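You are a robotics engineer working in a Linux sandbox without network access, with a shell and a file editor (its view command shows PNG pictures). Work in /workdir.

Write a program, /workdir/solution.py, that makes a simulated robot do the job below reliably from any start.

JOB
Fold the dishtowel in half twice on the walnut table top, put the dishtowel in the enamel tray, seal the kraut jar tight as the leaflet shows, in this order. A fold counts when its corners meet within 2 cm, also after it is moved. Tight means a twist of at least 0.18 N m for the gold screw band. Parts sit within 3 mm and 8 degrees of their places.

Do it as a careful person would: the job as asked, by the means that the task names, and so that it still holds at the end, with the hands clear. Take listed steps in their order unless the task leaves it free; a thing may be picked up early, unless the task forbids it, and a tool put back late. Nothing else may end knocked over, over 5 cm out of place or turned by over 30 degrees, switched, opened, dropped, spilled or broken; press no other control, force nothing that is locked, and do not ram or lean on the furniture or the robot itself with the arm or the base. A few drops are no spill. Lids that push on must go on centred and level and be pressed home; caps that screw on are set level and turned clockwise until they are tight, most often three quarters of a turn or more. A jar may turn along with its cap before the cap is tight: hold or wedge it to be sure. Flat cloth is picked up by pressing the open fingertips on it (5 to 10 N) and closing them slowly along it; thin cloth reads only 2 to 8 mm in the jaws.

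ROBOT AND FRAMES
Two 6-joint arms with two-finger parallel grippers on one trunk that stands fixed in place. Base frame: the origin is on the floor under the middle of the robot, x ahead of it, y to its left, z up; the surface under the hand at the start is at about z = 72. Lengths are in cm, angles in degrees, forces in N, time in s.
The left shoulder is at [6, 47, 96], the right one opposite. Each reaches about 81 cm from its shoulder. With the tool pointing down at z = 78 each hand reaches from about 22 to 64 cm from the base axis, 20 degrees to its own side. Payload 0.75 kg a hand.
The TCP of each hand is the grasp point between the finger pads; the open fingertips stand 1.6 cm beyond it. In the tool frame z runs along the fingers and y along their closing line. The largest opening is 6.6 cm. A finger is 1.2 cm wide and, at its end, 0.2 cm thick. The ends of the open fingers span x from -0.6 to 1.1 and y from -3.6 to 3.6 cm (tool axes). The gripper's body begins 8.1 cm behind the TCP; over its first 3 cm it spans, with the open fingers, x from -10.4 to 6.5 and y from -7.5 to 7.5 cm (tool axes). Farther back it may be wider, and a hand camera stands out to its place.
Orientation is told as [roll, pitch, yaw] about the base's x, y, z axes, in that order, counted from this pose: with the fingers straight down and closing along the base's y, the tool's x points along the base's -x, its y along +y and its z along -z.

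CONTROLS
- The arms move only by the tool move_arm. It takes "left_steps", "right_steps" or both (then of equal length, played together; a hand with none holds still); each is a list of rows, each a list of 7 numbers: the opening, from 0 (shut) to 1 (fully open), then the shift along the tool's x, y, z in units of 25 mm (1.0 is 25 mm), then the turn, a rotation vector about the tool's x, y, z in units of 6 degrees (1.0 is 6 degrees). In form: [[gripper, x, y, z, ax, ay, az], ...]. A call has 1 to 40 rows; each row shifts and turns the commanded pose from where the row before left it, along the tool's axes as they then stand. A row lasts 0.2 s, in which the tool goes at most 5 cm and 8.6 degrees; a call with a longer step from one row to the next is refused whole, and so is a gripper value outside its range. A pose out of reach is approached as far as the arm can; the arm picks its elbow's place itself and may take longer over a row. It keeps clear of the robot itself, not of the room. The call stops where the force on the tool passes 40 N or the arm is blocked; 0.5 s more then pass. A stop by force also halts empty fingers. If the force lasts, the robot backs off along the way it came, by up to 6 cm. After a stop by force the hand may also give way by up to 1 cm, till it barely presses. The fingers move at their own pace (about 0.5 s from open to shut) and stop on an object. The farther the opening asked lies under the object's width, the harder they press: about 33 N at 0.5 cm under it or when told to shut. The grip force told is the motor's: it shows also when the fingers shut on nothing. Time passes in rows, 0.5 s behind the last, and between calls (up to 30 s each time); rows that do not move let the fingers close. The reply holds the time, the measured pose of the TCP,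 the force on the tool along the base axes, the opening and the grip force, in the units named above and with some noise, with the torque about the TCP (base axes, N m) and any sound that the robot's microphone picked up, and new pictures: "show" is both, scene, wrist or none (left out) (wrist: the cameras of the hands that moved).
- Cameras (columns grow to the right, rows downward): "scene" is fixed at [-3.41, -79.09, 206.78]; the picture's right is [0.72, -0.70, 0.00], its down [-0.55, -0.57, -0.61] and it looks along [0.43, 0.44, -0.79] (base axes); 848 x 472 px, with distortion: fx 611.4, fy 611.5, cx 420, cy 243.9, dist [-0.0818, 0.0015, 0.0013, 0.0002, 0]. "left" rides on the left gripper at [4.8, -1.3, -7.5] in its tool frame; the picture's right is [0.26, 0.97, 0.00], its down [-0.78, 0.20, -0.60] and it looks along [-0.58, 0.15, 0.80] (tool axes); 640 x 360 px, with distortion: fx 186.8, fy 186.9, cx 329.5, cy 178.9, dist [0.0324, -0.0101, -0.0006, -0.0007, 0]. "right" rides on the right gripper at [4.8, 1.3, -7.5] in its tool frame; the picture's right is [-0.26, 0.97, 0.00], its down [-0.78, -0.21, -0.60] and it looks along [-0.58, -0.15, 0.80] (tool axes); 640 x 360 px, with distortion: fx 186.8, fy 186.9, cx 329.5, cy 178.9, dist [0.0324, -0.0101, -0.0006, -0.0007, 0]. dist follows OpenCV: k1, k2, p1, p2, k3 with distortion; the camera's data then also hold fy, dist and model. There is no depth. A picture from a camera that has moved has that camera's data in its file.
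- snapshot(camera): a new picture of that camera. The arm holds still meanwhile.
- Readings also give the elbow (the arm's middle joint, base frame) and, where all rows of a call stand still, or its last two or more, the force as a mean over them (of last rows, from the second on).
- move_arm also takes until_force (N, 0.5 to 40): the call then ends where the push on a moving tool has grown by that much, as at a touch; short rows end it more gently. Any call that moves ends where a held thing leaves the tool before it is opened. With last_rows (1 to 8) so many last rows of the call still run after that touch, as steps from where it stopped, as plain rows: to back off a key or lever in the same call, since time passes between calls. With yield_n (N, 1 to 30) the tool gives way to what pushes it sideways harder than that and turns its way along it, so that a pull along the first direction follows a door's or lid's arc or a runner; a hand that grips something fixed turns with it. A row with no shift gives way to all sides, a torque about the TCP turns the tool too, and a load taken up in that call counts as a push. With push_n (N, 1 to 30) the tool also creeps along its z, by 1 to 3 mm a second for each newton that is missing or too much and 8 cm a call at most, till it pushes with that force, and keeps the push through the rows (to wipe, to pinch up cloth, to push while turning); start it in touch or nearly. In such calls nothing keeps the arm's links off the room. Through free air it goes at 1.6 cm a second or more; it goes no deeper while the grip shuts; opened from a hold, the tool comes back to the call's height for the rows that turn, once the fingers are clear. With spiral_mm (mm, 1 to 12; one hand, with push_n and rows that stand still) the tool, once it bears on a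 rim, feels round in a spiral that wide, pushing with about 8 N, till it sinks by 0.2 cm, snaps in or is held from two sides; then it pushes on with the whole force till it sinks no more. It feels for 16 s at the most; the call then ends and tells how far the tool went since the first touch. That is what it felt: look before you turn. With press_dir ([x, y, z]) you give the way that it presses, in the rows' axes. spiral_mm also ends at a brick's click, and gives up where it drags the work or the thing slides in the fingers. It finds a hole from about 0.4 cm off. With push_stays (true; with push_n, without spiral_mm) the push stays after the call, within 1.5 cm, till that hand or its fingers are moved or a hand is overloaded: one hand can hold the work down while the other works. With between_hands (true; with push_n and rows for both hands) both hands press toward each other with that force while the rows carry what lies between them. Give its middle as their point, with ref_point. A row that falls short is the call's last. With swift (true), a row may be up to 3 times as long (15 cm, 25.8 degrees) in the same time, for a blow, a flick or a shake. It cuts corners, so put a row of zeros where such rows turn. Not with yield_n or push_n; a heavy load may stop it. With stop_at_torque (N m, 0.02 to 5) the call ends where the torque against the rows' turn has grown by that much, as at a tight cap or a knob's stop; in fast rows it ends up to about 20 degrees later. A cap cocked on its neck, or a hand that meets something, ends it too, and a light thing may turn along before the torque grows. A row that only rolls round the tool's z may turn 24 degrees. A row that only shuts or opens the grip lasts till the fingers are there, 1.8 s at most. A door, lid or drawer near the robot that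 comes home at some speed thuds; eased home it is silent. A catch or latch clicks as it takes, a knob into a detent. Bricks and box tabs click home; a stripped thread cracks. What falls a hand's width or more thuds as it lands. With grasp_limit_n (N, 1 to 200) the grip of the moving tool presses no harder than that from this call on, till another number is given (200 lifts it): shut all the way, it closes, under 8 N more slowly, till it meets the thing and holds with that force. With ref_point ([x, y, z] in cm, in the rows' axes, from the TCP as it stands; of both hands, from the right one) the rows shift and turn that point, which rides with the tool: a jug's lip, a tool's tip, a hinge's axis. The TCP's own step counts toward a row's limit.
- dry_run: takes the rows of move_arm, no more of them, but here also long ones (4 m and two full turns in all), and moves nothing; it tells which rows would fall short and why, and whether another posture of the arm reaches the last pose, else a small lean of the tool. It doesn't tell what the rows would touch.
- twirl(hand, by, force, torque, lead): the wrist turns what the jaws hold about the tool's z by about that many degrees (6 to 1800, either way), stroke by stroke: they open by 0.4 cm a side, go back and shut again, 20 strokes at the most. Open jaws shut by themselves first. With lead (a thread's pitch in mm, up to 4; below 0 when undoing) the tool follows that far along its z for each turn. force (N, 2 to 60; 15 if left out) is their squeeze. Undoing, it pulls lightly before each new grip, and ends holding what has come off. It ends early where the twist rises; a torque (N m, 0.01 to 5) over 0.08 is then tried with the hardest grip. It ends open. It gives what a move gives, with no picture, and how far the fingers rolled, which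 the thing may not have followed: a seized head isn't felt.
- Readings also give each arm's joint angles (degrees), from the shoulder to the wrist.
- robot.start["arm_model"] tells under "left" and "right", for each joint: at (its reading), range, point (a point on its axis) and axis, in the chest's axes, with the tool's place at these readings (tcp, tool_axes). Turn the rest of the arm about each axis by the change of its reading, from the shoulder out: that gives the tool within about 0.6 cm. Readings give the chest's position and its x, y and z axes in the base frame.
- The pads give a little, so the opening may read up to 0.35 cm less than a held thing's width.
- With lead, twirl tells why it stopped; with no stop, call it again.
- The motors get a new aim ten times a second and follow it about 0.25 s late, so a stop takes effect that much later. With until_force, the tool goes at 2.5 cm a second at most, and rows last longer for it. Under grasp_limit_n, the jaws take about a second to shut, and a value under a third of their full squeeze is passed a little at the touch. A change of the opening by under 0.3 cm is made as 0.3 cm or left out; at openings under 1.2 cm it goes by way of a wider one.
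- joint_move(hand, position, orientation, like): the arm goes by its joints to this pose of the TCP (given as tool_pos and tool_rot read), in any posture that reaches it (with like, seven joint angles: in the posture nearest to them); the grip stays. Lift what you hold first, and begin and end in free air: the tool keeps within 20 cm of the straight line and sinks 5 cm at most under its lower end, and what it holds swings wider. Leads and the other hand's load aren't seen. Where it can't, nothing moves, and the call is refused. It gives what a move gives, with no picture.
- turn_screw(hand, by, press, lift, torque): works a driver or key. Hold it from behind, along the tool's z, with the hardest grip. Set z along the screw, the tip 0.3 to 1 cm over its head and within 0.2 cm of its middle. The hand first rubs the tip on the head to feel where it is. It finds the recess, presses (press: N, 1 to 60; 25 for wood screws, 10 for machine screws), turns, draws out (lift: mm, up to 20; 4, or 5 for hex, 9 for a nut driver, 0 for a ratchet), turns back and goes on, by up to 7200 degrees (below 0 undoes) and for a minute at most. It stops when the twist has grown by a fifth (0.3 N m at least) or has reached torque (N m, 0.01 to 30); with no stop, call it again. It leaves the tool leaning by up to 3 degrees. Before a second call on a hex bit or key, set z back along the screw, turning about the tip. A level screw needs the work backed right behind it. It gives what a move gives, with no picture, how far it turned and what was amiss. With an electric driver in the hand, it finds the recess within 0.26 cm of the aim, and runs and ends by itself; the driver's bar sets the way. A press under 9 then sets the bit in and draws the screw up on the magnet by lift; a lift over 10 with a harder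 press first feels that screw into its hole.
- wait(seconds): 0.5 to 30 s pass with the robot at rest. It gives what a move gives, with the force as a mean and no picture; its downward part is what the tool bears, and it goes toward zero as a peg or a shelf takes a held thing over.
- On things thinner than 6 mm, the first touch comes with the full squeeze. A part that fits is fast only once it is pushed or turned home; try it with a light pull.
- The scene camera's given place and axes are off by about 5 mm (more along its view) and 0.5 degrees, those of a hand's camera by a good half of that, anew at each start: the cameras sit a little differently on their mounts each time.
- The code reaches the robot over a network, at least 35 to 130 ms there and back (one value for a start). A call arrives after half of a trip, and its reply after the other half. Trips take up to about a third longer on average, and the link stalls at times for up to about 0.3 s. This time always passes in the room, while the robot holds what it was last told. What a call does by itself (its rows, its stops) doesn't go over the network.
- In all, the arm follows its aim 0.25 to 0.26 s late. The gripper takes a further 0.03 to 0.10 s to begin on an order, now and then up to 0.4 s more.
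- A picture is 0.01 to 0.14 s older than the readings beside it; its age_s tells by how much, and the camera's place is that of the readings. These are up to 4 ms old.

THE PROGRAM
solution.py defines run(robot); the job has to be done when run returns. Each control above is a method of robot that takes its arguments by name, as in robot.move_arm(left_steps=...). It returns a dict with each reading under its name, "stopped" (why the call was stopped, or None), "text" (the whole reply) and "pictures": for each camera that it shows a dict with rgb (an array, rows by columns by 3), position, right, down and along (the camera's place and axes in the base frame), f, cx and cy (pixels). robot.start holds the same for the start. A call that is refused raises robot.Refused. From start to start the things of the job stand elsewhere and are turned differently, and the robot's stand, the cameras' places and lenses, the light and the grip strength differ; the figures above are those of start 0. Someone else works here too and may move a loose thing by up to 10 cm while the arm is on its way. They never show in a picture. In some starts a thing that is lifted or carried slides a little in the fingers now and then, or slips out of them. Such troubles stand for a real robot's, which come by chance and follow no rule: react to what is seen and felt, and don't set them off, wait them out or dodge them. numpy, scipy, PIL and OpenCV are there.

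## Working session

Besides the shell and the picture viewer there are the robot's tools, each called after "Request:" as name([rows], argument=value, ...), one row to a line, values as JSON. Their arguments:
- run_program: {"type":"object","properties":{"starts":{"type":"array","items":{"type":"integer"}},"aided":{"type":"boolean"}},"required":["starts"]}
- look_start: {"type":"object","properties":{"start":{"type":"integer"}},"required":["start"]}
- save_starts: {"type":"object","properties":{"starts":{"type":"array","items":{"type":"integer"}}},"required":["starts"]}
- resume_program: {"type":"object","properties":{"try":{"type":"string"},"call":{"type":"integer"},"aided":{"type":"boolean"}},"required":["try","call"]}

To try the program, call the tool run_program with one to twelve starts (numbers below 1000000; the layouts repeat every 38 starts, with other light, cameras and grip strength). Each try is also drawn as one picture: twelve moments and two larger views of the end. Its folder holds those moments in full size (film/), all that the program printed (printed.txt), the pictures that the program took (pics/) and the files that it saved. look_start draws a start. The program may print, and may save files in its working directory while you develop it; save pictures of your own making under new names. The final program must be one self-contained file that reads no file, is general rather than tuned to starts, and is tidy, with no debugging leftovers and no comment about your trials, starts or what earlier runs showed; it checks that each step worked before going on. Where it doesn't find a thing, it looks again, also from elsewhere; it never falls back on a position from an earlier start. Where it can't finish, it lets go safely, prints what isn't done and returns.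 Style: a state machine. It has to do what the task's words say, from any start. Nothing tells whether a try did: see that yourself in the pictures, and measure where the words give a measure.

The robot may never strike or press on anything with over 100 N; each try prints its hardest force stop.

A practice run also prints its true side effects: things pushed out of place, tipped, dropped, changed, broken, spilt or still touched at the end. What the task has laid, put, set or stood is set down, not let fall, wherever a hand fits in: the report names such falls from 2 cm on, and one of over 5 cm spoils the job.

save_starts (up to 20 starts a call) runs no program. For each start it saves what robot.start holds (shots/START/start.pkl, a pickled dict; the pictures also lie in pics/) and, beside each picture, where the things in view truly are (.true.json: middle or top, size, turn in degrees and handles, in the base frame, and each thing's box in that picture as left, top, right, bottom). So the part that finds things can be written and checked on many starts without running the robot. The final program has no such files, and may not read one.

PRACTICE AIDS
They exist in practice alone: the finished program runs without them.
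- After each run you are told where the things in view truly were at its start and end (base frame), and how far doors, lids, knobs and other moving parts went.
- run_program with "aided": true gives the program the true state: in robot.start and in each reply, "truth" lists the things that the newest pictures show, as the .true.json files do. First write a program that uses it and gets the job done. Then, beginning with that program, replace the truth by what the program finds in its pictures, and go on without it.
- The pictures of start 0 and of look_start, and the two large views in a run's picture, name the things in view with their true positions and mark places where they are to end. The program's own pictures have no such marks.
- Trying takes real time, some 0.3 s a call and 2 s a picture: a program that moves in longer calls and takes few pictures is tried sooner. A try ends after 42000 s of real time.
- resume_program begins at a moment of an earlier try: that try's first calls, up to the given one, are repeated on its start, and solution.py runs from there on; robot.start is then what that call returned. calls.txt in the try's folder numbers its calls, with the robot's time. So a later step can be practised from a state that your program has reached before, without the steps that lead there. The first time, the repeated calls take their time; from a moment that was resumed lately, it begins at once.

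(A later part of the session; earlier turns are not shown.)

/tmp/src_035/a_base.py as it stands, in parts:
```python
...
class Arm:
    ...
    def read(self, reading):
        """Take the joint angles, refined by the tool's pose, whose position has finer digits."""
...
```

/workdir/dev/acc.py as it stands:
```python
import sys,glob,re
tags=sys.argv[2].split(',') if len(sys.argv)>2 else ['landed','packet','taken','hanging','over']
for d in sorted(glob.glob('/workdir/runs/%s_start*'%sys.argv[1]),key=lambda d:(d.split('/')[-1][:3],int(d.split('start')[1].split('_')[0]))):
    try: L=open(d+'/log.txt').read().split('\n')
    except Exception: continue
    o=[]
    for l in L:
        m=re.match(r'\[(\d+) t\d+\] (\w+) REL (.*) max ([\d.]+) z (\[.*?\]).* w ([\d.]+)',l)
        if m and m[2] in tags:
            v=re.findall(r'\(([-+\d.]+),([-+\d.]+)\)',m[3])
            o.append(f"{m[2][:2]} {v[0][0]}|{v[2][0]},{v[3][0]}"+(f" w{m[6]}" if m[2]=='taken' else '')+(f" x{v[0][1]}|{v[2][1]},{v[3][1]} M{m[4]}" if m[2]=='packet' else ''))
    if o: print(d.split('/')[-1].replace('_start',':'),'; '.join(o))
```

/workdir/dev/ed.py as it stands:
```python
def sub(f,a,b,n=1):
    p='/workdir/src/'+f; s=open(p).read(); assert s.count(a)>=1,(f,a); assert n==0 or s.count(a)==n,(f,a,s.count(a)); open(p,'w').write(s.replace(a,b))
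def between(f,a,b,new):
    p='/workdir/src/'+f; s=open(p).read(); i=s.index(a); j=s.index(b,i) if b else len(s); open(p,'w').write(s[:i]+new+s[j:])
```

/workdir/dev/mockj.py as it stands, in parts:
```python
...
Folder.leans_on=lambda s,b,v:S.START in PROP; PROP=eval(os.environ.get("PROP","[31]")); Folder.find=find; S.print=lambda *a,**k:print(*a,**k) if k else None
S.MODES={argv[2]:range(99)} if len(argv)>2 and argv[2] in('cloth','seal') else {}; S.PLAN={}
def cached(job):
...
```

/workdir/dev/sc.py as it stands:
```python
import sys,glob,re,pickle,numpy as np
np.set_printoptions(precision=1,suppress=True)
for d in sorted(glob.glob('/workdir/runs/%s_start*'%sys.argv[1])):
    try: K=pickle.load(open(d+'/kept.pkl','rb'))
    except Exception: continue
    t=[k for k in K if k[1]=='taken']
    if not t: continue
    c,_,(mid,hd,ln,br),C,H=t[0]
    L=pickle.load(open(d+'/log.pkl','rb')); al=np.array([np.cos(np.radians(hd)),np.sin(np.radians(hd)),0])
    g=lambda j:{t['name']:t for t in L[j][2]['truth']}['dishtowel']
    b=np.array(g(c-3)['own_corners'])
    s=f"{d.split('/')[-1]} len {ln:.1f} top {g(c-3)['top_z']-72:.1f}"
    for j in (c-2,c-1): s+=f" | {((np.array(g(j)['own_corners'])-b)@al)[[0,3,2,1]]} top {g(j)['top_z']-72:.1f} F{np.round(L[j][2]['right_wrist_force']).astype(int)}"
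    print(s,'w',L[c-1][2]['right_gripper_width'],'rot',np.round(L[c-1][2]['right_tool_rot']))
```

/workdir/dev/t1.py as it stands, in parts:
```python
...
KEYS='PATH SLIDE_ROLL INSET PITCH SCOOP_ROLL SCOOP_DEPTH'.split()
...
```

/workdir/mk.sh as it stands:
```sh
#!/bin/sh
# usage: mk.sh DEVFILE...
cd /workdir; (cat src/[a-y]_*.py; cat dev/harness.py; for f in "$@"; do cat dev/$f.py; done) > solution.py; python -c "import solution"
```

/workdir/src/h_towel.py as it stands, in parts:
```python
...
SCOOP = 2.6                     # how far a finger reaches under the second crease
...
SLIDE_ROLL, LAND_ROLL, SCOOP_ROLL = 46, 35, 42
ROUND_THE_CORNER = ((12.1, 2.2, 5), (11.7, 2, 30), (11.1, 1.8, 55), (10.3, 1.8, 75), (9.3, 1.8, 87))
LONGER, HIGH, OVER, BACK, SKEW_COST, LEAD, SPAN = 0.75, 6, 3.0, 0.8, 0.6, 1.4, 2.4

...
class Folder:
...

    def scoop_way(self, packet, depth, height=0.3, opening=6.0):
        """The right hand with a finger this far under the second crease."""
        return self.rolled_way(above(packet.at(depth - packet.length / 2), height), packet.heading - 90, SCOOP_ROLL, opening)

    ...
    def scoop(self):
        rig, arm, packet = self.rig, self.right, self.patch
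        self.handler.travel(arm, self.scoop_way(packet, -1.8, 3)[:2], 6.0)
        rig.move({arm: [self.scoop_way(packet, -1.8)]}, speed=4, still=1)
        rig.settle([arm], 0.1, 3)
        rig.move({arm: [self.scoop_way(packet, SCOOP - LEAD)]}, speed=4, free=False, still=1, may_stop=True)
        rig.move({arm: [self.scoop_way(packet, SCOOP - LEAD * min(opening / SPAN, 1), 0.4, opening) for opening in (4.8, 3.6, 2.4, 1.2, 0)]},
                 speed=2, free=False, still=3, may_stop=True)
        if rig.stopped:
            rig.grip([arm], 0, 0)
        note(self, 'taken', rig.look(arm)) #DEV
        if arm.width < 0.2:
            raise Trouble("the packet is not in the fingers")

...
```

```bash
cd /workdir; cat > /tmp/e4.py <<'EOF'
exec(open('/workdir/dev/ed.py').read())
sub('h_towel.py','LEAD, SPAN = 0.75, 6, 3.0, 0.8, 0.6, 1.4, 2.4','LEAD, LIFT, ROLL2 = 1.0, 6, 3.0, 0.8, 0.6, 0, 0.4, 42')
sub('h_towel.py','self.scoop_way(packet, SCOOP - LEAD * min(opening / SPAN, 1), 0.4, opening) for opening in (4.8, 3.6, 2.4, 1.2, 0)]','self.scoop_way(packet, SCOOP - LEAD * min(opening / 2.4, 1), LIFT, opening, ROLL2) for opening in (4.8, 3.6, 2.4, 1.2, 0)]')
sub('h_towel.py','def scoop_way(self, packet, depth, height=0.3, opening=6.0):','def scoop_way(self, packet, depth, height=0.3, opening=6.0, roll=SCOOP_ROLL):')
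sub('h_towel.py','packet.heading - 90, SCOOP_ROLL, opening)','packet.heading - 90, roll, opening)')
EOF
python3 /tmp/e4.py; cat > dev/p2.py <<'EOF'
MODES={'cloth':range(1000)}; FRESH=[]; LOOK=[]; KEYS=['LEAD','SCOOP','LIFT','ROLL2']
PLAN={s:v for ss,v in (((0,4,14),(1.2,2.6,.4,42)),((3,8,15),(1.2,3.4,.4,42)),((11,2,5),(0,2.6,1.7,56)),((29,7,1),(.8,2.8,1.7,56))) for s in ss}
EOF
./mk.sh z2 p2; cd dev; sed -i 's/; S.PLAN={}$/; S.PLAN=S.PLAN if os.environ.get("PLAN") else {}/' mockj.py; PLAN=1 python3 mockj.py "[11,29,3]" cloth
```

```text
11 ok t166 calls 70 pics 18 cpu 6 jar [50. 23.] bad 0  picks 2 chamber 0.3 bung 0.7 | [0. 0.] [0, 0] [32.5  -5.18] 90 3.5 2 | 116 32 0 48 
29 ok t164 calls 70 pics 18 cpu 6 jar [57. 34.] bad 0  picks 2 chamber 0.0 bung 0.1 | [0. 0.] [0, 0] [31.    4.82] 90 3.2 32 | 150 30 -50 56 
3 ok t110 calls 42 pics 8 cpu 3 jar [51. 30.] bad 0  picks 0 | [0. 0.] [0, 0] [34.    3.83] 90 3.8 32 | 84 32 0 42 
```

Request:
run_program(starts=[0,4,14,3,8,15,11,2,5,29,7,1], aided=true)

```text
start 0: the program ran to its end; ended at 127 s after 48 calls; force stops 0; side effects: none; picture: runs/041_start0/film.png
truly, at the start (base frame, cm): dishtowel middle [50.9, -5.1, 72.1], its own corners [[35.7, 15.8, 72.1], [35.7, -24.4, 72.1], [65.5, -25.4, 72.1], [65.4, 14.9, 72.1]], 100% lying open; walnut table top top [64.0, -3.0, 72.0], turned -90.0 degrees; enamel tray top [62.4, -41.7, 72.4], turned -114.0 degrees; kraut jar middle [67.7, 20.4, 77.7], turned 87.0 degrees; stoneware pickle weight middle [48.4, 36.5, 73.0], turned -60.0 degrees; orange jar gasket middle [68.4, 36.6, 74.4], turned -96.0 degrees; white airlock lid middle [50.7, 22.9, 73.0], turned -70.0 degrees; black rubber bung middle [50.1, 29.0, 72.9], turned 98.0 degrees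; clear airlock chamber middle [40.1, 34.4, 74.5], turned 155.0 degrees; green airlock bell middle [57.9, 23.4, 73.5], turned -62.0 degrees; gold screw band middle [53.5, 51.2, 72.9], turned 62.0 degrees; red airlock cap middle [41.9, 31.6, 72.8], turned -80.0 degrees
truly, at the end (base frame, cm): dishtowel middle [62.6, -41.8, 72.8], its own corners [[50.5, -38.5, 72.6], [51.1, -39.1, 72.8], [51.2, -39.3, 73.0], [51.7, -39.3, 72.5]], 27% lying open; walnut table top top [64.0, -3.0, 72.0], turned -90.0 degrees; enamel tray top [62.4, -41.7, 72.4], turned -114.0 degrees; kraut jar middle [67.7, 20.4, 77.7], turned 87.0 degrees; stoneware pickle weight middle [48.4, 36.5, 73.0], turned -60.0 degrees; orange jar gasket middle [68.4, 36.6, 74.4], turned -96.0 degrees; white airlock lid middle [50.7, 22.9, 73.0], turned -70.0 degrees; black rubber bung middle [50.1, 29.0, 72.9], turned 98.0 degrees; clear airlock chamber middle [40.1, 34.4, 74.5], turned 155.0 degrees; green airlock bell middle [57.9, 23.4, 73.5], turned -62.0 degrees; gold screw band middle [53.5, 51.2, 72.9], turned 62.0 degrees; red airlock cap middle [41.9, 31.6, 72.8], turned -80.0 degrees; airlock parts board middle [62.5, 37.3, 73.5], turned -96.0 degrees; enamel tray middle [62.4, -41.7, 73.2], turned -114.0 degrees
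Not done: seal the jar

start 4: the program ran to its end; ended at 125 s after 47 calls; force stops 0; side effects: none; picture: runs/041_start4/film.png
truly, at the start (base frame, cm): dishtowel middle [45.9, -0.1, 72.1], its own corners [[30.7, 20.8, 72.1], [30.7, -19.4, 72.1], [60.5, -20.4, 72.1], [60.4, 19.9, 72.1]], 100% lying open; walnut table top top [59.0, 2.0, 72.0], turned -90.0 degrees; enamel tray top [53.2, -38.2, 72.4], turned -89.0 degrees; kraut jar middle [56.6, 25.5, 77.7], turned -81.0 degrees; stoneware pickle weight middle [52.5, 33.8, 73.0], turned -3.0 degrees; orange jar gasket middle [54.8, 43.5, 74.4], turned -103.0 degrees; white airlock lid middle [45.5, 31.3, 73.0], turned -146.0 degrees; black rubber bung middle [62.1, 48.4, 72.9], turned -80.0 degrees; clear airlock chamber middle [25.9, 31.7, 74.5], turned 35.0 degrees; green airlock bell middle [66.7, 26.1, 73.5], turned 24.0 degrees; gold screw band middle [35.3, 25.6, 72.9], turned -27.0 degrees; red airlock cap middle [34.6, 40.8, 72.8], turned 49.0 degrees; airlock parts board middle [49.0, 44.8, 73.5], turned -103.0 degrees
truly, at the end (base frame, cm): dishtowel middle [49.9, -39.4, 72.9], its own corners [[43.6, -28.4, 72.5], [43.8, -29.3, 72.8], [44.4, -29.5, 73.0], [43.5, -30.0, 72.5]], 26% lying open; walnut table top top [59.0, 2.0, 72.0], turned -90.0 degrees; enamel tray top [53.2, -38.2, 72.4], turned -89.0 degrees; kraut jar middle [56.6, 25.5, 77.7], turned -81.0 degrees; stoneware pickle weight middle [52.5, 33.8, 73.0], turned -3.0 degrees; orange jar gasket middle [54.8, 43.5, 74.4], turned -103.0 degrees; white airlock lid middle [45.5, 31.3, 73.0], turned -146.0 degrees; black rubber bung middle [62.1, 48.4, 72.9], turned -80.0 degrees; clear airlock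 chamber middle [25.9, 31.7, 74.5], turned 35.0 degrees; green airlock bell middle [66.7, 26.1, 73.5], turned 24.0 degrees; gold screw band middle [35.3, 25.6, 72.9], turned -27.0 degrees; red airlock cap middle [34.6, 40.8, 72.8], turned 49.0 degrees; enamel tray middle [53.2, -38.2, 73.2], turned -89.0 degrees; airlock parts board middle [49.0, 44.8, 73.5], turned -103.0 degrees
Not done: seal the jar

start 14: the program ran to its end; ended at 120 s after 46 calls; force stops 0; side effects: none; picture: runs/041_start14/film.png
truly, at the start (base frame, cm): dishtowel middle [47.4, -1.5, 72.1], its own corners [[32.1, 19.4, 72.1], [32.1, -20.8, 72.1], [61.8, -21.8, 72.1], [61.8, 18.4, 72.1]], 100% lying open; walnut table top top [59.0, 2.0, 72.0], turned -90.0 degrees; enamel tray top [54.0, -38.2, 72.4], turned -117.0 degrees; kraut jar middle [50.1, 29.1, 77.7], turned -71.0 degrees; stoneware pickle weight middle [67.7, 33.8, 73.0], turned -110.0 degrees; orange jar gasket middle [56.5, 43.0, 74.4], turned -90.0 degrees; white airlock lid middle [60.8, 32.5, 73.0], turned 98.0 degrees; black rubber bung middle [62.9, 40.4, 72.9], turned -159.0 degrees; clear airlock chamber middle [26.3, 29.6, 74.5], turned 118.0 degrees; green airlock bell middle [36.7, 33.7, 73.5], turned 156.0 degrees; gold screw band middle [55.5, 55.7, 72.9], turned -122.0 degrees; red airlock cap middle [37.7, 24.5, 72.8], turned -49.0 degrees; airlock parts board middle [50.5, 43.0, 73.5], turned -90.0 degrees
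truly, at the end (base frame, cm): dishtowel middle [53.5, -37.9, 72.8], its own corners [[41.3, -34.9, 72.7], [42.0, -35.7, 72.9], [42.1, -35.7, 73.1], [42.2, -35.6, 72.5]], 27% lying open; walnut table top top [59.0, 2.0, 72.0], turned -90.0 degrees; enamel tray top [54.0, -38.2, 72.4], turned -117.0 degrees; kraut jar middle [50.1, 29.1, 77.7], turned -71.0 degrees; stoneware pickle weight middle [67.7, 33.8, 73.0], turned -110.0 degrees; orange jar gasket middle [56.5, 43.0, 74.4], turned -90.0 degrees; white airlock lid middle [60.8, 32.5, 73.0], turned 98.0 degrees; black rubber bung middle [62.9, 40.4, 72.9], turned -159.0 degrees; clear airlock chamber middle [26.3, 29.6, 74.5], turned 118.0 degrees; green airlock bell middle [36.7, 33.7, 73.5], turned 156.0 degrees; gold screw band middle [55.5, 55.7, 72.9], turned -122.0 degrees; red airlock cap middle [37.7, 24.5, 72.8], turned -49.0 degrees; enamel tray middle [54.0, -38.2, 73.2], turned -117.0 degrees; airlock parts board middle [50.5, 43.0, 73.5], turned -90.0 degrees
Not done: seal the jar

start 3: the program ran to its end; ended at 124 s after 45 calls; force stops 0; side effects: none; picture: runs/041_start3/film.png
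truly, at the start (base frame, cm): dishtowel middle [45.9, -0.1, 72.1], its own corners [[30.7, 20.8, 72.1], [30.7, -19.4, 72.1], [60.5, -20.4, 72.1], [60.4, 19.9, 72.1]], 100% lying open; walnut table top top [59.0, 2.0, 72.0], turned -90.0 degrees; enamel tray top [50.7, -34.0, 72.4], turned -96.0 degrees; kraut jar middle [51.0, 30.5, 77.7], turned 166.0 degrees; stoneware pickle weight middle [61.9, 26.5, 73.0], turned 3.0 degrees; orange jar gasket middle [57.7, 45.5, 74.4], turned -96.0 degrees; white airlock lid middle [37.8, 30.6, 73.0], turned 128.0 degrees; black rubber bung middle [65.6, 43.7, 72.9], turned 84.0 degrees; clear airlock chamber middle [51.9, 51.9, 74.5], turned 129.0 degrees; green airlock bell middle [69.7, 31.0, 73.5], turned -70.0 degrees; gold screw band middle [33.9, 46.8, 72.9], turned -153.0 degrees; red airlock cap middle [29.0, 31.0, 72.8], turned -39.0 degrees; airlock parts board middle [51.7, 46.2, 73.5], turned -96.0 degrees; enamel tray middle [50.7, -34.0, 73.2], turned -96.0 degrees
truly, at the end (base frame, cm): dishtowel middle [46.8, -34.8, 72.8], its own corners [[40.6, -24.2, 72.7], [41.0, -24.4, 72.8], [41.3, -24.6, 73.0], [40.8, -25.3, 72.5]], 26% lying open; walnut table top top [59.0, 2.0, 72.0], turned -90.0 degrees; enamel tray top [50.7, -34.0, 72.4], turned -96.0 degrees; kraut jar middle [51.0, 30.5, 77.7], turned 166.0 degrees; stoneware pickle weight middle [61.9, 26.5, 73.0], turned 3.0 degrees; orange jar gasket middle [57.7, 45.5, 74.4], turned -96.0 degrees; white airlock lid middle [37.8, 30.6, 73.0], turned 128.0 degrees; black rubber bung middle [65.6, 43.7, 72.9], turned 84.0 degrees; clear airlock chamber middle [51.9, 51.9, 74.5], turned 129.0 degrees; green airlock bell middle [69.7, 31.0, 73.5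], turned -70.0 degrees; gold screw band middle [33.9, 46.8, 72.9], turned -153.0 degrees; red airlock cap middle [29.0, 31.0, 72.8], turned -39.0 degrees; enamel tray middle [50.7, -34.0, 73.2], turned -96.0 degrees; airlock parts board middle [51.7, 46.2, 73.5], turned -96.0 degrees
Not done: seal the jar

start 8: the program ran to its end; ended at 142 s after 51 calls; force stops 1, the hardest at 40 N; side effects: none; picture: runs/041_start8/film.png
truly, at the start (base frame, cm): dishtowel middle [49.3, -11.0, 72.1], its own corners [[34.2, 10.0, 72.1], [34.0, -30.2, 72.1], [63.7, -31.4, 72.1], [63.9, 8.9, 72.1]], 100% lying open; walnut table top top [59.0, -8.0, 72.0], turned -90.0 degrees; enamel tray top [54.5, -47.2, 72.4], turned -83.0 degrees; kraut jar middle [61.6, 20.3, 77.7], turned -163.0 degrees; stoneware pickle weight middle [46.2, 12.3, 73.0], turned 179.0 degrees; orange jar gasket middle [55.8, 32.6, 74.4], turned -105.0 degrees; white airlock lid middle [42.7, 21.4, 73.0], turned 8.0 degrees; black rubber bung middle [63.4, 37.8, 72.9], turned -95.0 degrees; clear airlock chamber middle [50.7, 22.5, 74.5], turned -55.0 degrees; green airlock bell middle [37.1, 28.3, 73.5], turned 4.0 degrees; gold screw band middle [31.1, 16.8, 72.9], turned 168.0 degrees; red airlock cap middle [28.7, 33.8, 72.8], turned 116.0 degrees; airlock parts board middle [50.0, 34.1, 73.5], turned -105.0 degrees
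truly, at the end (base frame, cm): dishtowel middle [49.4, -49.0, 72.9], its own corners [[41.1, -38.2, 72.5], [41.4, -41.5, 72.7], [41.1, -42.2, 72.8], [45.4, -38.3, 72.5]], 28% lying open; walnut table top top [59.0, -8.0, 72.0], turned -90.0 degrees; enamel tray top [54.5, -47.2, 72.4], turned -83.0 degrees; kraut jar middle [61.6, 20.3, 77.7], turned -163.0 degrees; stoneware pickle weight middle [46.2, 12.3, 73.0], turned 179.0 degrees; black rubber bung middle [63.4, 37.8, 72.9], turned -95.0 degrees; clear airlock chamber middle [50.7, 22.5, 74.5], turned -55.0 degrees; green airlock bell middle [37.1, 28.3, 73.5], turned 4.0 degrees; gold screw band middle [31.1, 16.8, 72.9], turned 168.0 degrees; red airlock cap middle [28.7, 33.8, 72.8], turned 116.0 degrees; airlock parts board middle [50.0, 34.1, 73.5], turned -105.0 degrees; enamel tray middle [54.5, -47.2, 73.2], turned -83.0 degrees
Not done: seal the jar

start 15: the program ran to its end; ended at 161 s after 66 calls; force stops 0; side effects: none; picture: runs/041_start15/film.png
truly, at the start (base frame, cm): dishtowel middle [50.9, -10.1, 72.1], its own corners [[35.7, 10.8, 72.1], [35.7, -29.4, 72.1], [65.5, -30.4, 72.1], [65.4, 9.9, 72.1]], 100% lying open; walnut table top top [64.0, -8.0, 72.0], turned -90.0 degrees; kraut jar middle [58.4, 14.9, 77.7], turned -96.0 degrees; stoneware pickle weight middle [68.4, 18.2, 73.0], turned -1.0 degrees; orange jar gasket middle [65.5, 30.7, 74.4], turned -113.0 degrees; white airlock lid middle [47.4, 13.7, 73.0], turned -90.0 degrees; black rubber bung middle [42.7, 19.4, 72.9], turned -32.0 degrees; clear airlock chamber middle [44.6, 40.5, 74.5], turned -42.0 degrees; green airlock bell middle [42.4, 41.9, 73.5], turned -42.0 degrees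; gold screw band middle [33.1, 17.5, 72.9], turned -79.0 degrees; red airlock cap middle [40.1, 28.9, 72.8], turned -58.0 degrees
truly, at the end (base frame, cm): dishtowel middle [50.0, -44.9, 72.8], its own corners [[42.8, -35.1, 72.6], [42.1, -36.1, 72.9], [42.1, -36.6, 73.0], [43.0, -36.0, 72.5]], 27% lying open; walnut table top top [64.0, -8.0, 72.0], turned -90.0 degrees; enamel tray top [50.7, -44.6, 72.4], turned -82.0 degrees; kraut jar middle [58.4, 14.9, 77.7], turned -96.0 degrees; stoneware pickle weight middle [68.4, 18.2, 73.0], turned -1.0 degrees; orange jar gasket middle [65.7, 33.1, 74.4], turned -141.0 degrees; white airlock lid middle [54.5, 41.1, 74.0], turned -46.0 degrees; black rubber bung middle [42.7, 19.4, 72.9], turned -32.0 degrees; clear airlock chamber middle [44.6, 40.5, 74.5], turned -42.0 degrees; green airlock bell middle [42.4, 41.9, 73.5], turned -42.0 degrees; gold screw band middle [33.1, 17.5, 72.9], turned -79.0 degrees; red airlock cap middle [40.1, 28.9, 72.8], turned -58.0 degrees; enamel tray middle [50.7, -44.6, 73.2], turned -82.0 degrees; airlock parts board middle [62.0, 37.8, 73.5], turned -141.0 degrees
Not done: seal the jar

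start 11: the program ran to its end; ended at 198 s after 85 calls; force stops 0; side effects: none; picture: runs/041_start11/film.png
truly, at the start (base frame, cm): dishtowel middle [40.9, -5.1, 72.1], its own corners [[25.7, 15.8, 72.1], [25.7, -24.4, 72.1], [55.5, -25.4, 72.1], [55.4, 14.9, 72.1]], 100% lying open; walnut table top top [54.0, -3.0, 72.0], turned -90.0 degrees; enamel tray top [53.4, -42.0, 72.4], turned -64.0 degrees; kraut jar middle [50.2, 23.0, 77.7], turned -82.0 degrees; stoneware pickle weight middle [34.5, 34.6, 73.0], turned -134.0 degrees; orange jar gasket middle [59.2, 39.2, 74.4], turned -124.0 degrees; white airlock lid middle [30.5, 24.7, 73.0], turned 24.0 degrees; black rubber bung middle [32.7, 16.5, 72.9], turned 171.0 degrees; clear airlock chamber middle [44.3, 17.7, 73.6], turned 1.0 degrees; green airlock bell middle [60.6, 24.2, 73.5], turned -45.0 degrees; gold screw band middle [36.4, 43.7, 72.9], turned 162.0 degrees; red airlock cap middle [37.3, 21.2, 72.8], turned 2.0 degrees; kraut jar leaflet middle [74.2, -0.6, 85.3], turned -94.0 degrees; airlock parts board middle [54.3, 42.5, 73.5], turned -124.0 degrees
truly, at the end (base frame, cm): dishtowel middle [50.5, -43.0, 72.8], its own corners [[40.0, -36.8, 72.6], [40.0, -37.6, 72.9], [40.3, -37.5, 73.0], [40.6, -37.7, 72.5]], 27% lying open; walnut table top top [54.0, -3.0, 72.0], turned -90.0 degrees; enamel tray top [53.4, -42.0, 72.4], turned -64.0 degrees; kraut jar middle [50.2, 23.0, 77.7], turned -82.0 degrees; stoneware pickle weight middle [34.5, 34.6, 73.0], turned -134.0 degrees; orange jar gasket middle [59.2, 39.2, 74.4], turned -124.0 degrees; white airlock lid middle [31.0, 26.3, 73.0], turned 21.0 degrees; black rubber bung middle [32.2,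 20.0, 72.9], turned -157.0 degrees; clear airlock chamber middle [29.1, 22.7, 73.8], turned -20.0 degrees; green airlock bell middle [60.6, 24.2, 73.5], turned -45.0 degrees; gold screw band middle [36.4, 43.7, 72.9], turned 162.0 degrees; red airlock cap middle [37.3, 21.2, 72.8], turned 2.0 degrees; enamel tray middle [53.4, -42.0, 73.2], turned -64.0 degrees; airlock parts board middle [54.3, 42.5, 73.5], turned -124.0 degrees
Not done: seal the jar

start 2: the program ran to its end; ended at 124 s after 46 calls; force stops 0; side effects: none; picture: runs/041_start2/film.png
truly, at the start (base frame, cm): dishtowel middle [43.9, -9.4, 72.1], its own corners [[29.8, 12.3, 72.1], [27.8, -27.9, 72.1], [57.4, -30.4, 72.1], [59.4, 9.8, 72.1]], 100% lying open; walnut table top top [59.0, -8.0, 72.0], turned -90.0 degrees; enamel tray top [50.6, -46.4, 72.4], turned -73.0 degrees; kraut jar middle [61.9, 19.6, 77.7], turned -152.0 degrees; stoneware pickle weight middle [36.6, 20.6, 73.0], turned -141.0 degrees; orange jar gasket middle [62.1, 35.1, 74.4], turned -114.0 degrees; white airlock lid middle [34.6, 28.0, 73.0], turned 180.0 degrees; black rubber bung middle [44.6, 16.0, 72.9], turned -178.0 degrees; clear airlock chamber middle [61.9, 41.9, 74.5], turned 108.0 degrees; green airlock bell middle [39.9, 37.5, 73.5], turned 55.0 degrees; gold screw band middle [45.7, 24.5, 72.9], turned -113.0 degrees; red airlock cap middle [29.9, 17.8, 72.8], turned -28.0 degrees; airlock parts board middle [56.7, 37.5, 73.5], turned -114.0 degrees
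truly, at the end (base frame, cm): dishtowel middle [47.9, -47.5, 72.8], its own corners [[38.1, -39.8, 72.6], [38.4, -40.2, 72.8], [38.8, -40.3, 73.0], [38.9, -41.0, 72.5]], 27% lying open; walnut table top top [59.0, -8.0, 72.0], turned -90.0 degrees; enamel tray top [50.6, -46.4, 72.4], turned -73.0 degrees; kraut jar middle [61.9, 19.6, 77.7], turned -152.0 degrees; stoneware pickle weight middle [36.6, 20.6, 73.0], turned -141.0 degrees; orange jar gasket middle [62.1, 35.1, 74.4], turned -114.0 degrees; white airlock lid middle [34.6, 28.0, 73.0], turned 180.0 degrees; black rubber bung middle [44.6, 16.0, 72.9], turned -178.0 degrees; clear airlock chamber middle [61.9, 41.9, 74.5], turned 108.0 degrees; green airlock bell middle [39.9, 37.5, 73.5], turned 55.0 degrees; gold screw band middle [45.7, 24.5, 72.9], turned -113.0 degrees; red airlock cap middle [29.9, 17.8, 72.8], turned -28.0 degrees; enamel tray middle [50.6, -46.4, 73.2], turned -73.0 degrees; airlock parts board middle [56.7, 37.5, 73.5], turned -114.0 degrees
Not done: seal the jar

start 5: the program ran to its end; ended at 129 s after 46 calls; force stops 0; side effects: none; picture: runs/041_start5/film.png
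truly, at the start (base frame, cm): dishtowel middle [44.2, -0.2, 72.1], its own corners [[28.0, 20.0, 72.1], [29.8, -20.1, 72.1], [59.5, -19.8, 72.1], [57.7, 20.4, 72.1]], 100% lying open; walnut table top top [59.0, 2.0, 72.0], turned -90.0 degrees; kraut jar middle [52.9, 33.0, 77.7], turned -90.0 degrees; stoneware pickle weight middle [45.3, 54.7, 73.0], turned -55.0 degrees; orange jar gasket middle [56.5, 43.0, 74.4], turned -90.0 degrees; white airlock lid middle [66.5, 47.4, 73.0], turned -114.0 degrees; black rubber bung middle [51.9, 49.0, 72.9], turned -23.0 degrees; clear airlock chamber middle [37.5, 26.7, 74.5], turned 41.0 degrees; green airlock bell middle [72.1, 30.7, 73.5], turned 37.0 degrees; gold screw band middle [28.6, 36.0, 72.9], turned 167.0 degrees; red airlock cap middle [40.9, 24.5, 72.8], turned 122.0 degrees; airlock parts board middle [50.5, 43.0, 73.5], turned -90.0 degrees; kraut jar leaflet middle [75.6, -0.2, 85.3], turned -83.0 degrees
truly, at the end (base frame, cm): dishtowel middle [52.8, -38.8, 72.8], its own corners [[47.0, -27.8, 72.6], [46.5, -28.8, 72.9], [47.0, -28.8, 73.0], [47.1, -29.3, 72.5]], 27% lying open; walnut table top top [59.0, 2.0, 72.0], turned -90.0 degrees; enamel tray top [56.0, -38.0, 72.4], turned -95.0 degrees; kraut jar middle [52.9, 33.0, 77.7], turned -90.0 degrees; stoneware pickle weight middle [45.3, 54.7, 73.0], turned -55.0 degrees; orange jar gasket middle [56.5, 43.0, 74.4], turned -90.0 degrees; white airlock lid middle [66.5, 47.4, 73.0], turned -114.0 degrees; black rubber bung middle [51.9, 49.0, 72.9], turned -23.0 degrees; clear airlock chamber middle [37.5, 26.7, 74.5], turned 41.0 degrees; green airlock bell middle [72.1, 30.7, 73.5], turned 37.0 degrees; gold screw band middle [28.6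, 36.0, 72.9], turned 167.0 degrees; red airlock cap middle [40.9, 24.5, 72.8], turned 122.0 degrees; airlock parts board middle [50.5, 43.0, 73.5], turned -90.0 degrees; enamel tray middle [56.0, -38.0, 73.2], turned -95.0 degrees
Not done: seal the jar

start 29: the program ran to its end; ended at 192 s after 82 calls; force stops 0; side effects: none; picture: runs/041_start29/film.png
truly, at the start (base frame, cm): dishtowel middle [40.9, 4.9, 72.1], its own corners [[25.7, 25.8, 72.1], [25.7, -14.4, 72.1], [55.5, -15.4, 72.1], [55.4, 24.9, 72.1]], 100% lying open; walnut table top top [54.0, 7.0, 72.0], turned -90.0 degrees; kraut jar middle [56.9, 34.5, 77.7], turned 20.0 degrees; stoneware pickle weight middle [63.4, 44.2, 73.0], turned 110.0 degrees; orange jar gasket middle [48.1, 48.1, 74.4], turned -91.0 degrees; white airlock lid middle [39.0, 30.7, 73.0], turned 98.0 degrees; black rubber bung middle [42.0, 22.1, 73.1], turned -69.0 degrees; clear airlock chamber middle [34.3, 18.1, 73.7], turned -156.0 degrees; green airlock bell middle [63.5, 53.3, 73.5], turned -157.0 degrees; gold screw band middle [27.0, 51.9, 72.9], turned -2.0 degrees; red airlock cap middle [56.0, 47.1, 72.8], turned -118.0 degrees; airlock parts board middle [42.1, 48.2, 73.5], turned -91.0 degrees; enamel tray middle [51.0, -31.3, 73.2], turned -100.0 degrees; kraut jar leaflet middle [75.4, 7.9, 85.3], turned -93.0 degrees
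truly, at the end (base frame, cm): dishtowel middle [50.1, -31.0, 72.8], its own corners [[37.6, -32.1, 72.6], [38.5, -32.4, 72.9], [38.7, -32.1, 73.0], [38.8, -32.4, 72.5]], 27% lying open; walnut table top top [54.0, 7.0, 72.0], turned -90.0 degrees; enamel tray top [51.0, -31.3, 72.4], turned -100.0 degrees; kraut jar middle [56.9, 34.5, 77.7], turned 20.0 degrees; stoneware pickle weight middle [63.4, 44.2, 73.0], turned 110.0 degrees; orange jar gasket middle [48.1, 48.1, 74.4], turned -91.0 degrees; white airlock lid middle [39.0, 30.7, 73.0], turned 98.0 degrees; black rubber bung middle [38.9, 38.6, 72.9], turned -86.0 degrees; clear airlock chamber middle [44.5, 37.2, 74.6], turned 132.0 degrees; green airlock bell middle [63.5, 53.3, 73.5], turned -157.0 degrees; gold screw band middle [27.0, 51.9, 72.9], turned -2.0 degrees; red airlock cap middle [56.0, 47.1, 72.8], turned -118.0 degrees; enamel tray middle [51.0, -31.3, 73.2], turned -100.0 degrees; airlock parts board middle [42.1, 48.2, 73.5], turned -91.0 degrees
Not done: seal the jar

start 7: the program ran to its end; ended at 124 s after 45 calls; force stops 0; side effects: none; picture: runs/041_start7/film.png
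truly, at the start (base frame, cm): dishtowel middle [43.4, 0.2, 72.1], its own corners [[28.6, 21.4, 72.1], [27.9, -18.8, 72.1], [57.6, -20.4, 72.1], [58.2, 19.9, 72.1]], 100% lying open; walnut table top top [59.0, 2.0, 72.0], turned -90.0 degrees; enamel tray top [50.2, -39.2, 72.4], turned -117.0 degrees; kraut jar middle [49.4, 30.0, 77.7], turned -2.0 degrees; stoneware pickle weight middle [69.2, 40.2, 73.0], turned -7.0 degrees; orange jar gasket middle [56.4, 45.1, 74.4], turned -78.0 degrees; white airlock lid middle [38.8, 27.2, 73.0], turned -108.0 degrees; black rubber bung middle [53.3, 35.7, 73.1], turned 38.0 degrees; clear airlock chamber middle [31.0, 42.7, 74.5], turned 58.0 degrees; green airlock bell middle [27.3, 33.3, 73.5], turned 139.0 degrees; gold screw band middle [28.1, 26.1, 72.9], turned -152.0 degrees; red airlock cap middle [67.7, 29.9, 72.8], turned 64.0 degrees; airlock parts board middle [50.5, 43.9, 73.5], turned -78.0 degrees; enamel tray middle [50.2, -39.2, 73.2], turned -117.0 degrees
truly, at the end (base frame, cm): dishtowel middle [49.7, -38.9, 72.8], its own corners [[37.6, -35.8, 72.6], [38.2, -36.5, 72.8], [38.3, -36.3, 73.0], [38.7, -37.0, 72.5]], 27% lying open; walnut table top top [59.0, 2.0, 72.0], turned -90.0 degrees; enamel tray top [50.2, -39.2, 72.4], turned -117.0 degrees; kraut jar middle [49.4, 30.0, 77.7], turned -2.0 degrees; stoneware pickle weight middle [69.2, 40.2, 73.0], turned -7.0 degrees; orange jar gasket middle [56.4, 45.1, 74.4], turned -78.0 degrees; white airlock lid middle [38.8, 27.2, 73.0], turned -108.0 degrees; green airlock bell middle [27.3, 33.3, 73.5], turned 139.0 degrees; gold screw band middle [28.1, 26.1, 72.9], turned -152.0 degrees; red airlock cap middle [67.7, 29.9, 72.8], turned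 64.0 degrees; enamel tray middle [50.2, -39.2, 73.2], turned -117.0 degrees; airlock parts board middle [50.5, 43.9, 73.5], turned -78.0 degrees
Not done: seal the jar

start 1: the program ran to its end; ended at 182 s after 71 calls; force stops 0; side effects: none; picture: runs/041_start1/film.png
truly, at the start (base frame, cm): dishtowel middle [50.9, -5.1, 72.1], its own corners [[35.7, 15.8, 72.1], [35.7, -24.4, 72.1], [65.5, -25.4, 72.1], [65.4, 14.9, 72.1]], 100% lying open; walnut table top top [64.0, -3.0, 72.0], turned -90.0 degrees; enamel tray top [59.1, -40.7, 72.4], turned -93.0 degrees; kraut jar middle [65.4, 22.3, 77.7], turned 76.0 degrees; stoneware pickle weight middle [49.2, 18.4, 73.0], turned -146.0 degrees; orange jar gasket middle [73.1, 33.7, 74.4], turned -105.0 degrees; white airlock lid middle [41.8, 34.9, 73.0], turned 100.0 degrees; black rubber bung middle [59.5, 29.5, 72.9], turned -139.0 degrees; clear airlock chamber middle [34.9, 13.8, 73.7], turned -112.0 degrees; green airlock bell middle [53.3, 38.0, 73.5], turned -29.0 degrees; gold screw band middle [36.8, 20.1, 72.9], turned -94.0 degrees; red airlock cap middle [34.3, 30.8, 72.8], turned -14.0 degrees; airlock parts board middle [67.3, 35.2, 73.5], turned -105.0 degrees
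truly, at the end (base frame, cm): dishtowel middle [55.8, -41.3, 72.8], its own corners [[49.9, -30.8, 72.7], [49.1, -31.3, 72.8], [49.2, -31.4, 73.0], [50.0, -32.1, 72.5]], 26% lying open; walnut table top top [64.0, -3.0, 72.0], turned -90.0 degrees; enamel tray top [59.1, -40.7, 72.4], turned -93.0 degrees; kraut jar middle [65.4, 22.3, 77.7], turned 76.0 degrees; stoneware pickle weight middle [49.2, 18.4, 73.0], turned -146.0 degrees; orange jar gasket middle [73.1, 33.7, 74.4], turned -105.0 degrees; white airlock lid middle [41.8, 34.9, 73.0], turned 100.0 degrees; black rubber bung middle [59.5, 29.5, 72.9], turned -139.0 degrees; clear airlock chamber middle [45.3, 46.3, 73.6], turned -153.0 degrees; green airlock bell middle [53.3, 38.0, 73.5], turned -29.0 degrees; gold screw band middle [36.8, 20.1, 72.9], turned -94.0 degrees; red airlock cap middle [34.3, 30.8, 72.8], turned -14.0 degrees; enamel tray middle [59.1, -40.7, 73.2], turned -93.0 degrees; airlock parts board middle [67.3, 35.2, 73.5], turned -105.0 degrees
Not done: seal the jar
```

```bash
cd /workdir; python3 dev/acc.py 041; python3 dev/sc.py 041; grep -hE 'TROUBLE|STOP' runs/041_start*/log.txt; cut -c1-190 runs/041_start8/log.txt | sed -n 3,40p
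```

```text
041:0 la +0.7|-0.7,-0.6; pa +0.7|-0.0,-0.2 x+0.2|+0.1,+0.3 M1.4; pa +0.7|-0.1,-0.3 x+0.2|+0.1,+0.2 M1.5; ta +0.7|-0.5,-0.4 w0.38; ha +0.4|-0.7,-0.5; ov +0.5|-0.5,-0.4; pa +0.7|-0.3,-0.1 x+0.1|+0.2,+0.1 M1.4
041:1 la +0.7|-0.2,+0.1; pa +0.7|+0.9,+0.6 x+0.1|+0.1,+0.5 M1.7; pa +0.7|+0.9,+0.7 x-0.0|+0.1,+0.4 M1.6; ta +0.7|+0.9,+0.6 w0.67; ha +0.7|+0.1,+0.2; ov +0.6|-0.1,+0.0; pa +0.6|+0.0,+0.1 x+0.1|+0.8,+0.9 M1.3
041:2 la +0.8|+0.2,+0.3; pa +0.8|+0.6,+0.4 x+0.2|-0.7,-0.1 M1.6; pa +0.8|+0.7,+0.5 x+0.2|-0.6,-0.0 M1.6; ta +0.7|+0.5,+0.5 w0.33; ha +0.7|-0.0,+0.3; ov +0.7|-0.0,+0.3; pa +0.7|+0.0,+0.2 x+0.2|-0.3,+0.0 M1.4
041:3 la +0.8|-0.2,+0.3; pa +0.8|+1.3,+1.3 x+0.0|-1.0,-0.6 M2.3; pa +0.8|+1.4,+1.4 x+0.1|-1.1,-0.6 M2.4; ta +0.8|+1.3,+1.3 w0.35; ha +0.7|+0.4,+0.6; ov +0.5|+0.1,+0.3; pa +0.5|+0.2,+0.4 x+0.2|-0.6,-0.3 M1.1
041:4 la +1.0|-0.4,+0.0; pa +1.0|+0.3,+0.1 x-0.1|-1.2,-0.3 M2.1; pa +1.0|+0.3,+0.2 x-0.1|-1.3,-0.4 M2.1; ta +1.0|+0.1,+0.2 w0.42; ha +1.0|-0.1,+0.1; ov +0.8|-0.5,-0.2; pa +0.8|-0.3,-0.1 x-0.1|-0.9,-0.2 M1.6
041:5 la +0.8|-0.2,-0.1; pa +0.8|+0.2,-0.2 x+0.1|+0.1,+0.6 M1.6; pa +0.8|+0.2,-0.1 x+0.2|+0.1,+0.7 M1.7; ta +0.8|-0.0,-0.1 w0.32; ha +0.7|-0.3,-0.3; ov +0.7|-0.4,-0.4; pa +0.7|-0.3,-0.3 x+0.1|+0.0,+0.5 M1.5
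041:7 la +0.7|-0.1,-0.2; pa +0.8|+0.2,-0.0 x+0.0|-0.2,+0.1 M1.5; pa +0.8|+0.1,-0.1 x+0.0|-0.2,+0.1 M1.5; ta +0.7|+0.2,-0.1 w0.35; ha +0.5|-0.0,-0.2; ov +0.6|+0.1,-0.1; pa +0.8|-0.0,-0.1 x-0.0|-0.2,+0.0 M1.6
041:8 la +4.0|+0.8,+1.5; pa +4.0|+1.3,+1.5 x+3.0|+2.9,+3.0 M10.1; pa +4.4|+1.8,+2.0 x+3.1|+3.0,+3.1 M10.7; ta +4.2|+1.0,+1.8 w0.48; ha +2.2|-2.3,-1.2; ov +0.4|-4.2,-3.2; pa +0.3|-3.7,-3.0 x+2.1|+2.6,+2.2 M5.8
041:11 la +0.8|-0.8,-0.6; pa +0.8|+0.1,-0.2 x+0.1|-0.1,+0.6 M1.6; pa +0.8|+0.1,-0.2 x+0.1|-0.1,+0.5 M1.6; ta +0.8|+0.1,-0.2 w0.36; ha +0.8|-0.3,-0.4; ov +0.7|-0.4,-0.4; pa +0.5|-0.2,-0.2 x+0.1|+0.1,+0.4 M1.1
041:14 la +0.7|-0.6,-0.4; pa +0.7|-0.0,-0.3 x+0.1|+0.2,+0.4 M1.4; pa +0.7|-0.0,-0.4 x+0.1|+0.1,+0.3 M1.4; ta +0.7|-0.2,-0.4 w0.4; ha +0.5|-0.6,-0.5; ov +0.4|-0.5,-0.5; pa +0.6|-0.6,-0.5 x+0.1|+0.1,+0.1 M1.2
041:15 la +0.7|-1.0,-0.5; pa +0.7|+0.1,-0.1 x+0.2|+0.4,+0.7 M1.5; pa +0.7|+0.1,-0.1 x+0.2|+0.4,+0.8 M1.5; ta +0.7|+0.1,-0.1 w0.68; ha +0.7|-1.0,-0.5; ov +0.6|-1.0,-0.6; pa +0.5|-0.9,-0.4 x+0.0|+0.9,+0.9 M1.7
041:29 la +0.7|-1.4,-0.6; pa +0.8|-0.3,-0.3 x+0.2|-0.5,+0.0 M1.6; pa +0.7|-0.3,-0.4 x+0.2|-0.5,-0.1 M1.5; ta +0.7|-0.3,-0.3 w0.4; ha +0.4|-0.1,-0.3; ov +0.4|+0.1,-0.2; pa +0.6|-0.3,-0.3 x+0.2|-0.4,-0.0 M1.2
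041_start0 len 19.4 top 2.5 | [0.  0.  0.1 0. ] top 2.3 F[11  2 -8] | [ 0.   0.  -0.3 -0.1] top 2.6 F[-10  -4  11] w 0.38 rot [43.  2. 22.]
041_start1 len 19.8 top 2.4 | [0. 0. 0. 0.] top 2.7 F[-14  -8   8] | [0.1 0.1 0.1 0.1] top 4.9 F[-4 -2  1] w 0.67 rot [ 49.   4. -16.]
041_start11 len 19.3 top 2.2 | [1. 1. 1. 1.] top 2.6 F[13  3 -9] | [1.1 1.1 1.1 1. ] top 2.8 F[12  3 -4] w 0.36 rot [48. -1. 29.]
041_start14 len 19.5 top 2.5 | [0.  0.  0.  0.1] top 2.4 F[-9 -5  6] | [ 0.1  0.1 -0.1  0.1] top 2.6 F[-8 -6 11] w 0.4 rot [44. -1. 12.]
041_start15 len 20.2 top 2.4 | [0.7 0.8 0.8 0.8] top 3.0 F[-10  -4   5] | [1.3 1.3 1.3 1.3] top 3.0 F[-9 -4  7] w 0.68 rot [41. -1. 16.]
041_start2 len 20.0 top 2.3 | [0.1 0.1 0.1 0.1] top 2.9 F[ 9  1 -8] | [ 0.   0.1 -0.1  0. ] top 3.7 F[ 9  2 -3] w 0.33 rot [44.  1. 15.]
041_start29 len 19.5 top 2.1 | [0.3 0.3 0.3 0.4] top 2.8 F[-7 -7  7] | [0.5 0.5 0.5 0.6] top 2.7 F[-1 -1 -1] w 0.4 rot [47. -1. 19.]
041_start3 len 20.4 top 2.3 | [0.2 0.1 0.1 0.1] top 3.2 F[-12  -7   6] | [0.7 0.6 0.5 0.6] top 3.4 F[-5 -6 11] w 0.35 rot [44.  2. -8.]
041_start4 len 18.4 top 3.6 | [0. 0. 0. 0.] top 3.6 F[-11  -8   7] | [0.2 0.2 0.1 0.2] top 3.6 F[-4 -5 10] w 0.42 rot [42.  0.  5.]
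041_start5 len 19.8 top 2.1 | [0.  0.1 0.  0. ] top 2.9 F[-15 -12   9] | [0.3 0.4 0.1 0.4] top 3.5 F[ 2  0 -2] w 0.32 rot [45. -1. -8.]
041_start7 len 19.8 top 2.7 | [0. 0. 0. 0.] top 2.9 F[-7 -5  6] | [0.  0.1 0.1 0.1] top 3.4 F[-2 -2 -1] w 0.35 rot [48.  1.  1.]
041_start8 len 19.9 top 2.8 | [0. 0. 0. 0.] top 2.8 F[-4  1  0] | [ 0.1  0.3 -0.5  0.1] top 2.8 F[-11  -2  12] w 0.48 rot [41.  1.  6.]
[12 t33]    STOP stopped in row 3 (left hand): the held thing left the tool; the commanded pose is now the measured one
[43 t120]    STOP stopped in row 6 (right hand): the force on the tool passed its limit at 40 N (the readings are from after the stop); the commanded pose is now the me
[0 t0] STATE parts
[2 t5] STATE make_room
[2 t5] plan [-8.  0.] [0, 0] [ 35.5  -12.07] 90 3.7 2
[2 t5] STATE fold_once
[7 t22] flat err [ 0.79 -0.13] -0.7 40.2 29.8
[12 t33]    STOP stopped in row 3 (left hand): the held thing left the tool; the commanded pose is now the measured one
[17 t49] laid [8.1 0.3] c0(+19.9,+6.4,0.1) c3(+13.3,+1.7,0.1) c2(-18.9,+7.4,0.1) c1(-18.6,+7.5,0.2)
[17 t49] STATE take_end
[19 t54] roll 46
[23 t62] corner [-0.2  5.1]
[23 t62] slid [8.8 0.2] c0(+21.0,+6.2,0.1) c3(+13.6,+1.5,0.1) c2(-18.0,+7.4,0.2) c1(-17.8,+7.4,0.3)
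[26 t76] gripped [9.2 0.4] c0(+20.9,+7.0,0.1) c3(+13.7,+1.3,0.1) c2(-18.2,+7.0,0.7) c1(-18.2,+7.1,1.1)
[26 t76] STATE fold_again
[28 t82] dragged REL c0(+3.3,+3.1) c3(-3.3,-3.1) c2(-30.1,+1.0) c1(-30.0,+1.2) max 36.5 z [0.1, 0.1, 14.5, 14.5] top 87.5 m [29.6, -15.4] w 0.26
[28 t82] left corner err 3.29 2.54 heading 90
[29 t86] landing [ 32.52 -13.46   0.  ] 92.3394974201199 35
[32 t93] landed REL c0(+4.0,+3.1) c3(-4.0,-3.1) c2(+0.8,+2.9) c1(+1.5,+2.9) max 10.2 z [0.1, 0.1, 2.1, 0.9] top 74.8 m [30.2, -14.5] w 0.26
[33 t97] STATE check_packet
[34 t99] packet REL c0(+4.0,+3.0) c3(-4.0,-3.0) c2(+1.3,+2.9) c1(+1.5,+3.0) max 10.1 z [0.1, 0.1, 0.5, 0.3] top 74.8 m [30.1, -14.6] w 6.6
[34 t99] fitted [ 34.88 -21.3 ] 94 19.5 15.2 corners at [7.77 5.77] [[27.3, -31.2, 73.4], [41.9, -31.1, 73.3], [41.2, -12.1, 73.5], [26.9, -10.7, 72.1]]
[34 t99] STATE stage_packet
[34 t99] shove [11.  5.] 2 0
[37 t110] packet REL c0(+4.4,+3.1) c3(-4.4,-3.1) c2(+1.8,+3.0) c1(+2.0,+3.1) max 10.7 z [0.1, 0.1, 0.5, 0.3] top 74.8 m [41.1, -10.0] w 6.6
[37 t110] fitted [ 46.14 -16.11] 95 19.9 15.5 corners at [7.37 6.08] [[37.6, -6.0, 72.1], [38.9, -26.5, 73.5], [53.4, -25.8, 73.5], [51.9, -6.8, 73.6]]
[37 t110] STATE lay_in_tray
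[43 t120]    STOP stopped in row 6 (right hand): the force on the tool passed its limit at 40 N (the readings are from after the stop); the commanded pose is now the me
[45 t124] taken REL c0(+4.2,+3.2) c3(-4.2,-3.2) c2(+1.0,+3.4) c1(+1.8,+3.2) max 10.6 z [0.1, 0.1, 0.4, 0.3] top 74.8 m [41.1, -9.9] w 0.48
[45 t124] tray 96 31 -1 42
[46 t129] hanging REL c0(+2.2,+3.4) c3(-2.2,-3.4) c2(-2.3,+3.6) c1(-1.2,+3.2) max 8.1 z [0.1, 0.1, 0.6, 0.3] top 80.0 m [42.8, -30.7] w 0.36
[47 t132] over REL c0(+0.4,+2.1) c3(-0.4,-2.1) c2(-4.2,+2.7) c1(-3.2,+2.2) max 6.2 z [0.5, 0.5, 0.9, 0.7] top 78.4 m [43.6, -39.5] w 0.36
[49 t137] STATE check_tray
[50 t139] packet REL c0(+0.3,+2.1) c3(-0.3,-2.1) c2(-3.7,+2.6) c1(-3.0,+2.2) max 5.8 z [0.5, 0.5, 0.8, 0.7] top 75.3 m [43.2, -38.2] w 6.54
[50 t139] fitted [ 50.08 -48.42] 95 20.5 15.3 corners at [9.02 7.07] [[41.1, -38.2, 72.5], [42.8, -58.8, 74.1], [57.4, -57.5, 73.7], [57.6, -38.7, 73.3]]
[51 t142] STATE jar
```

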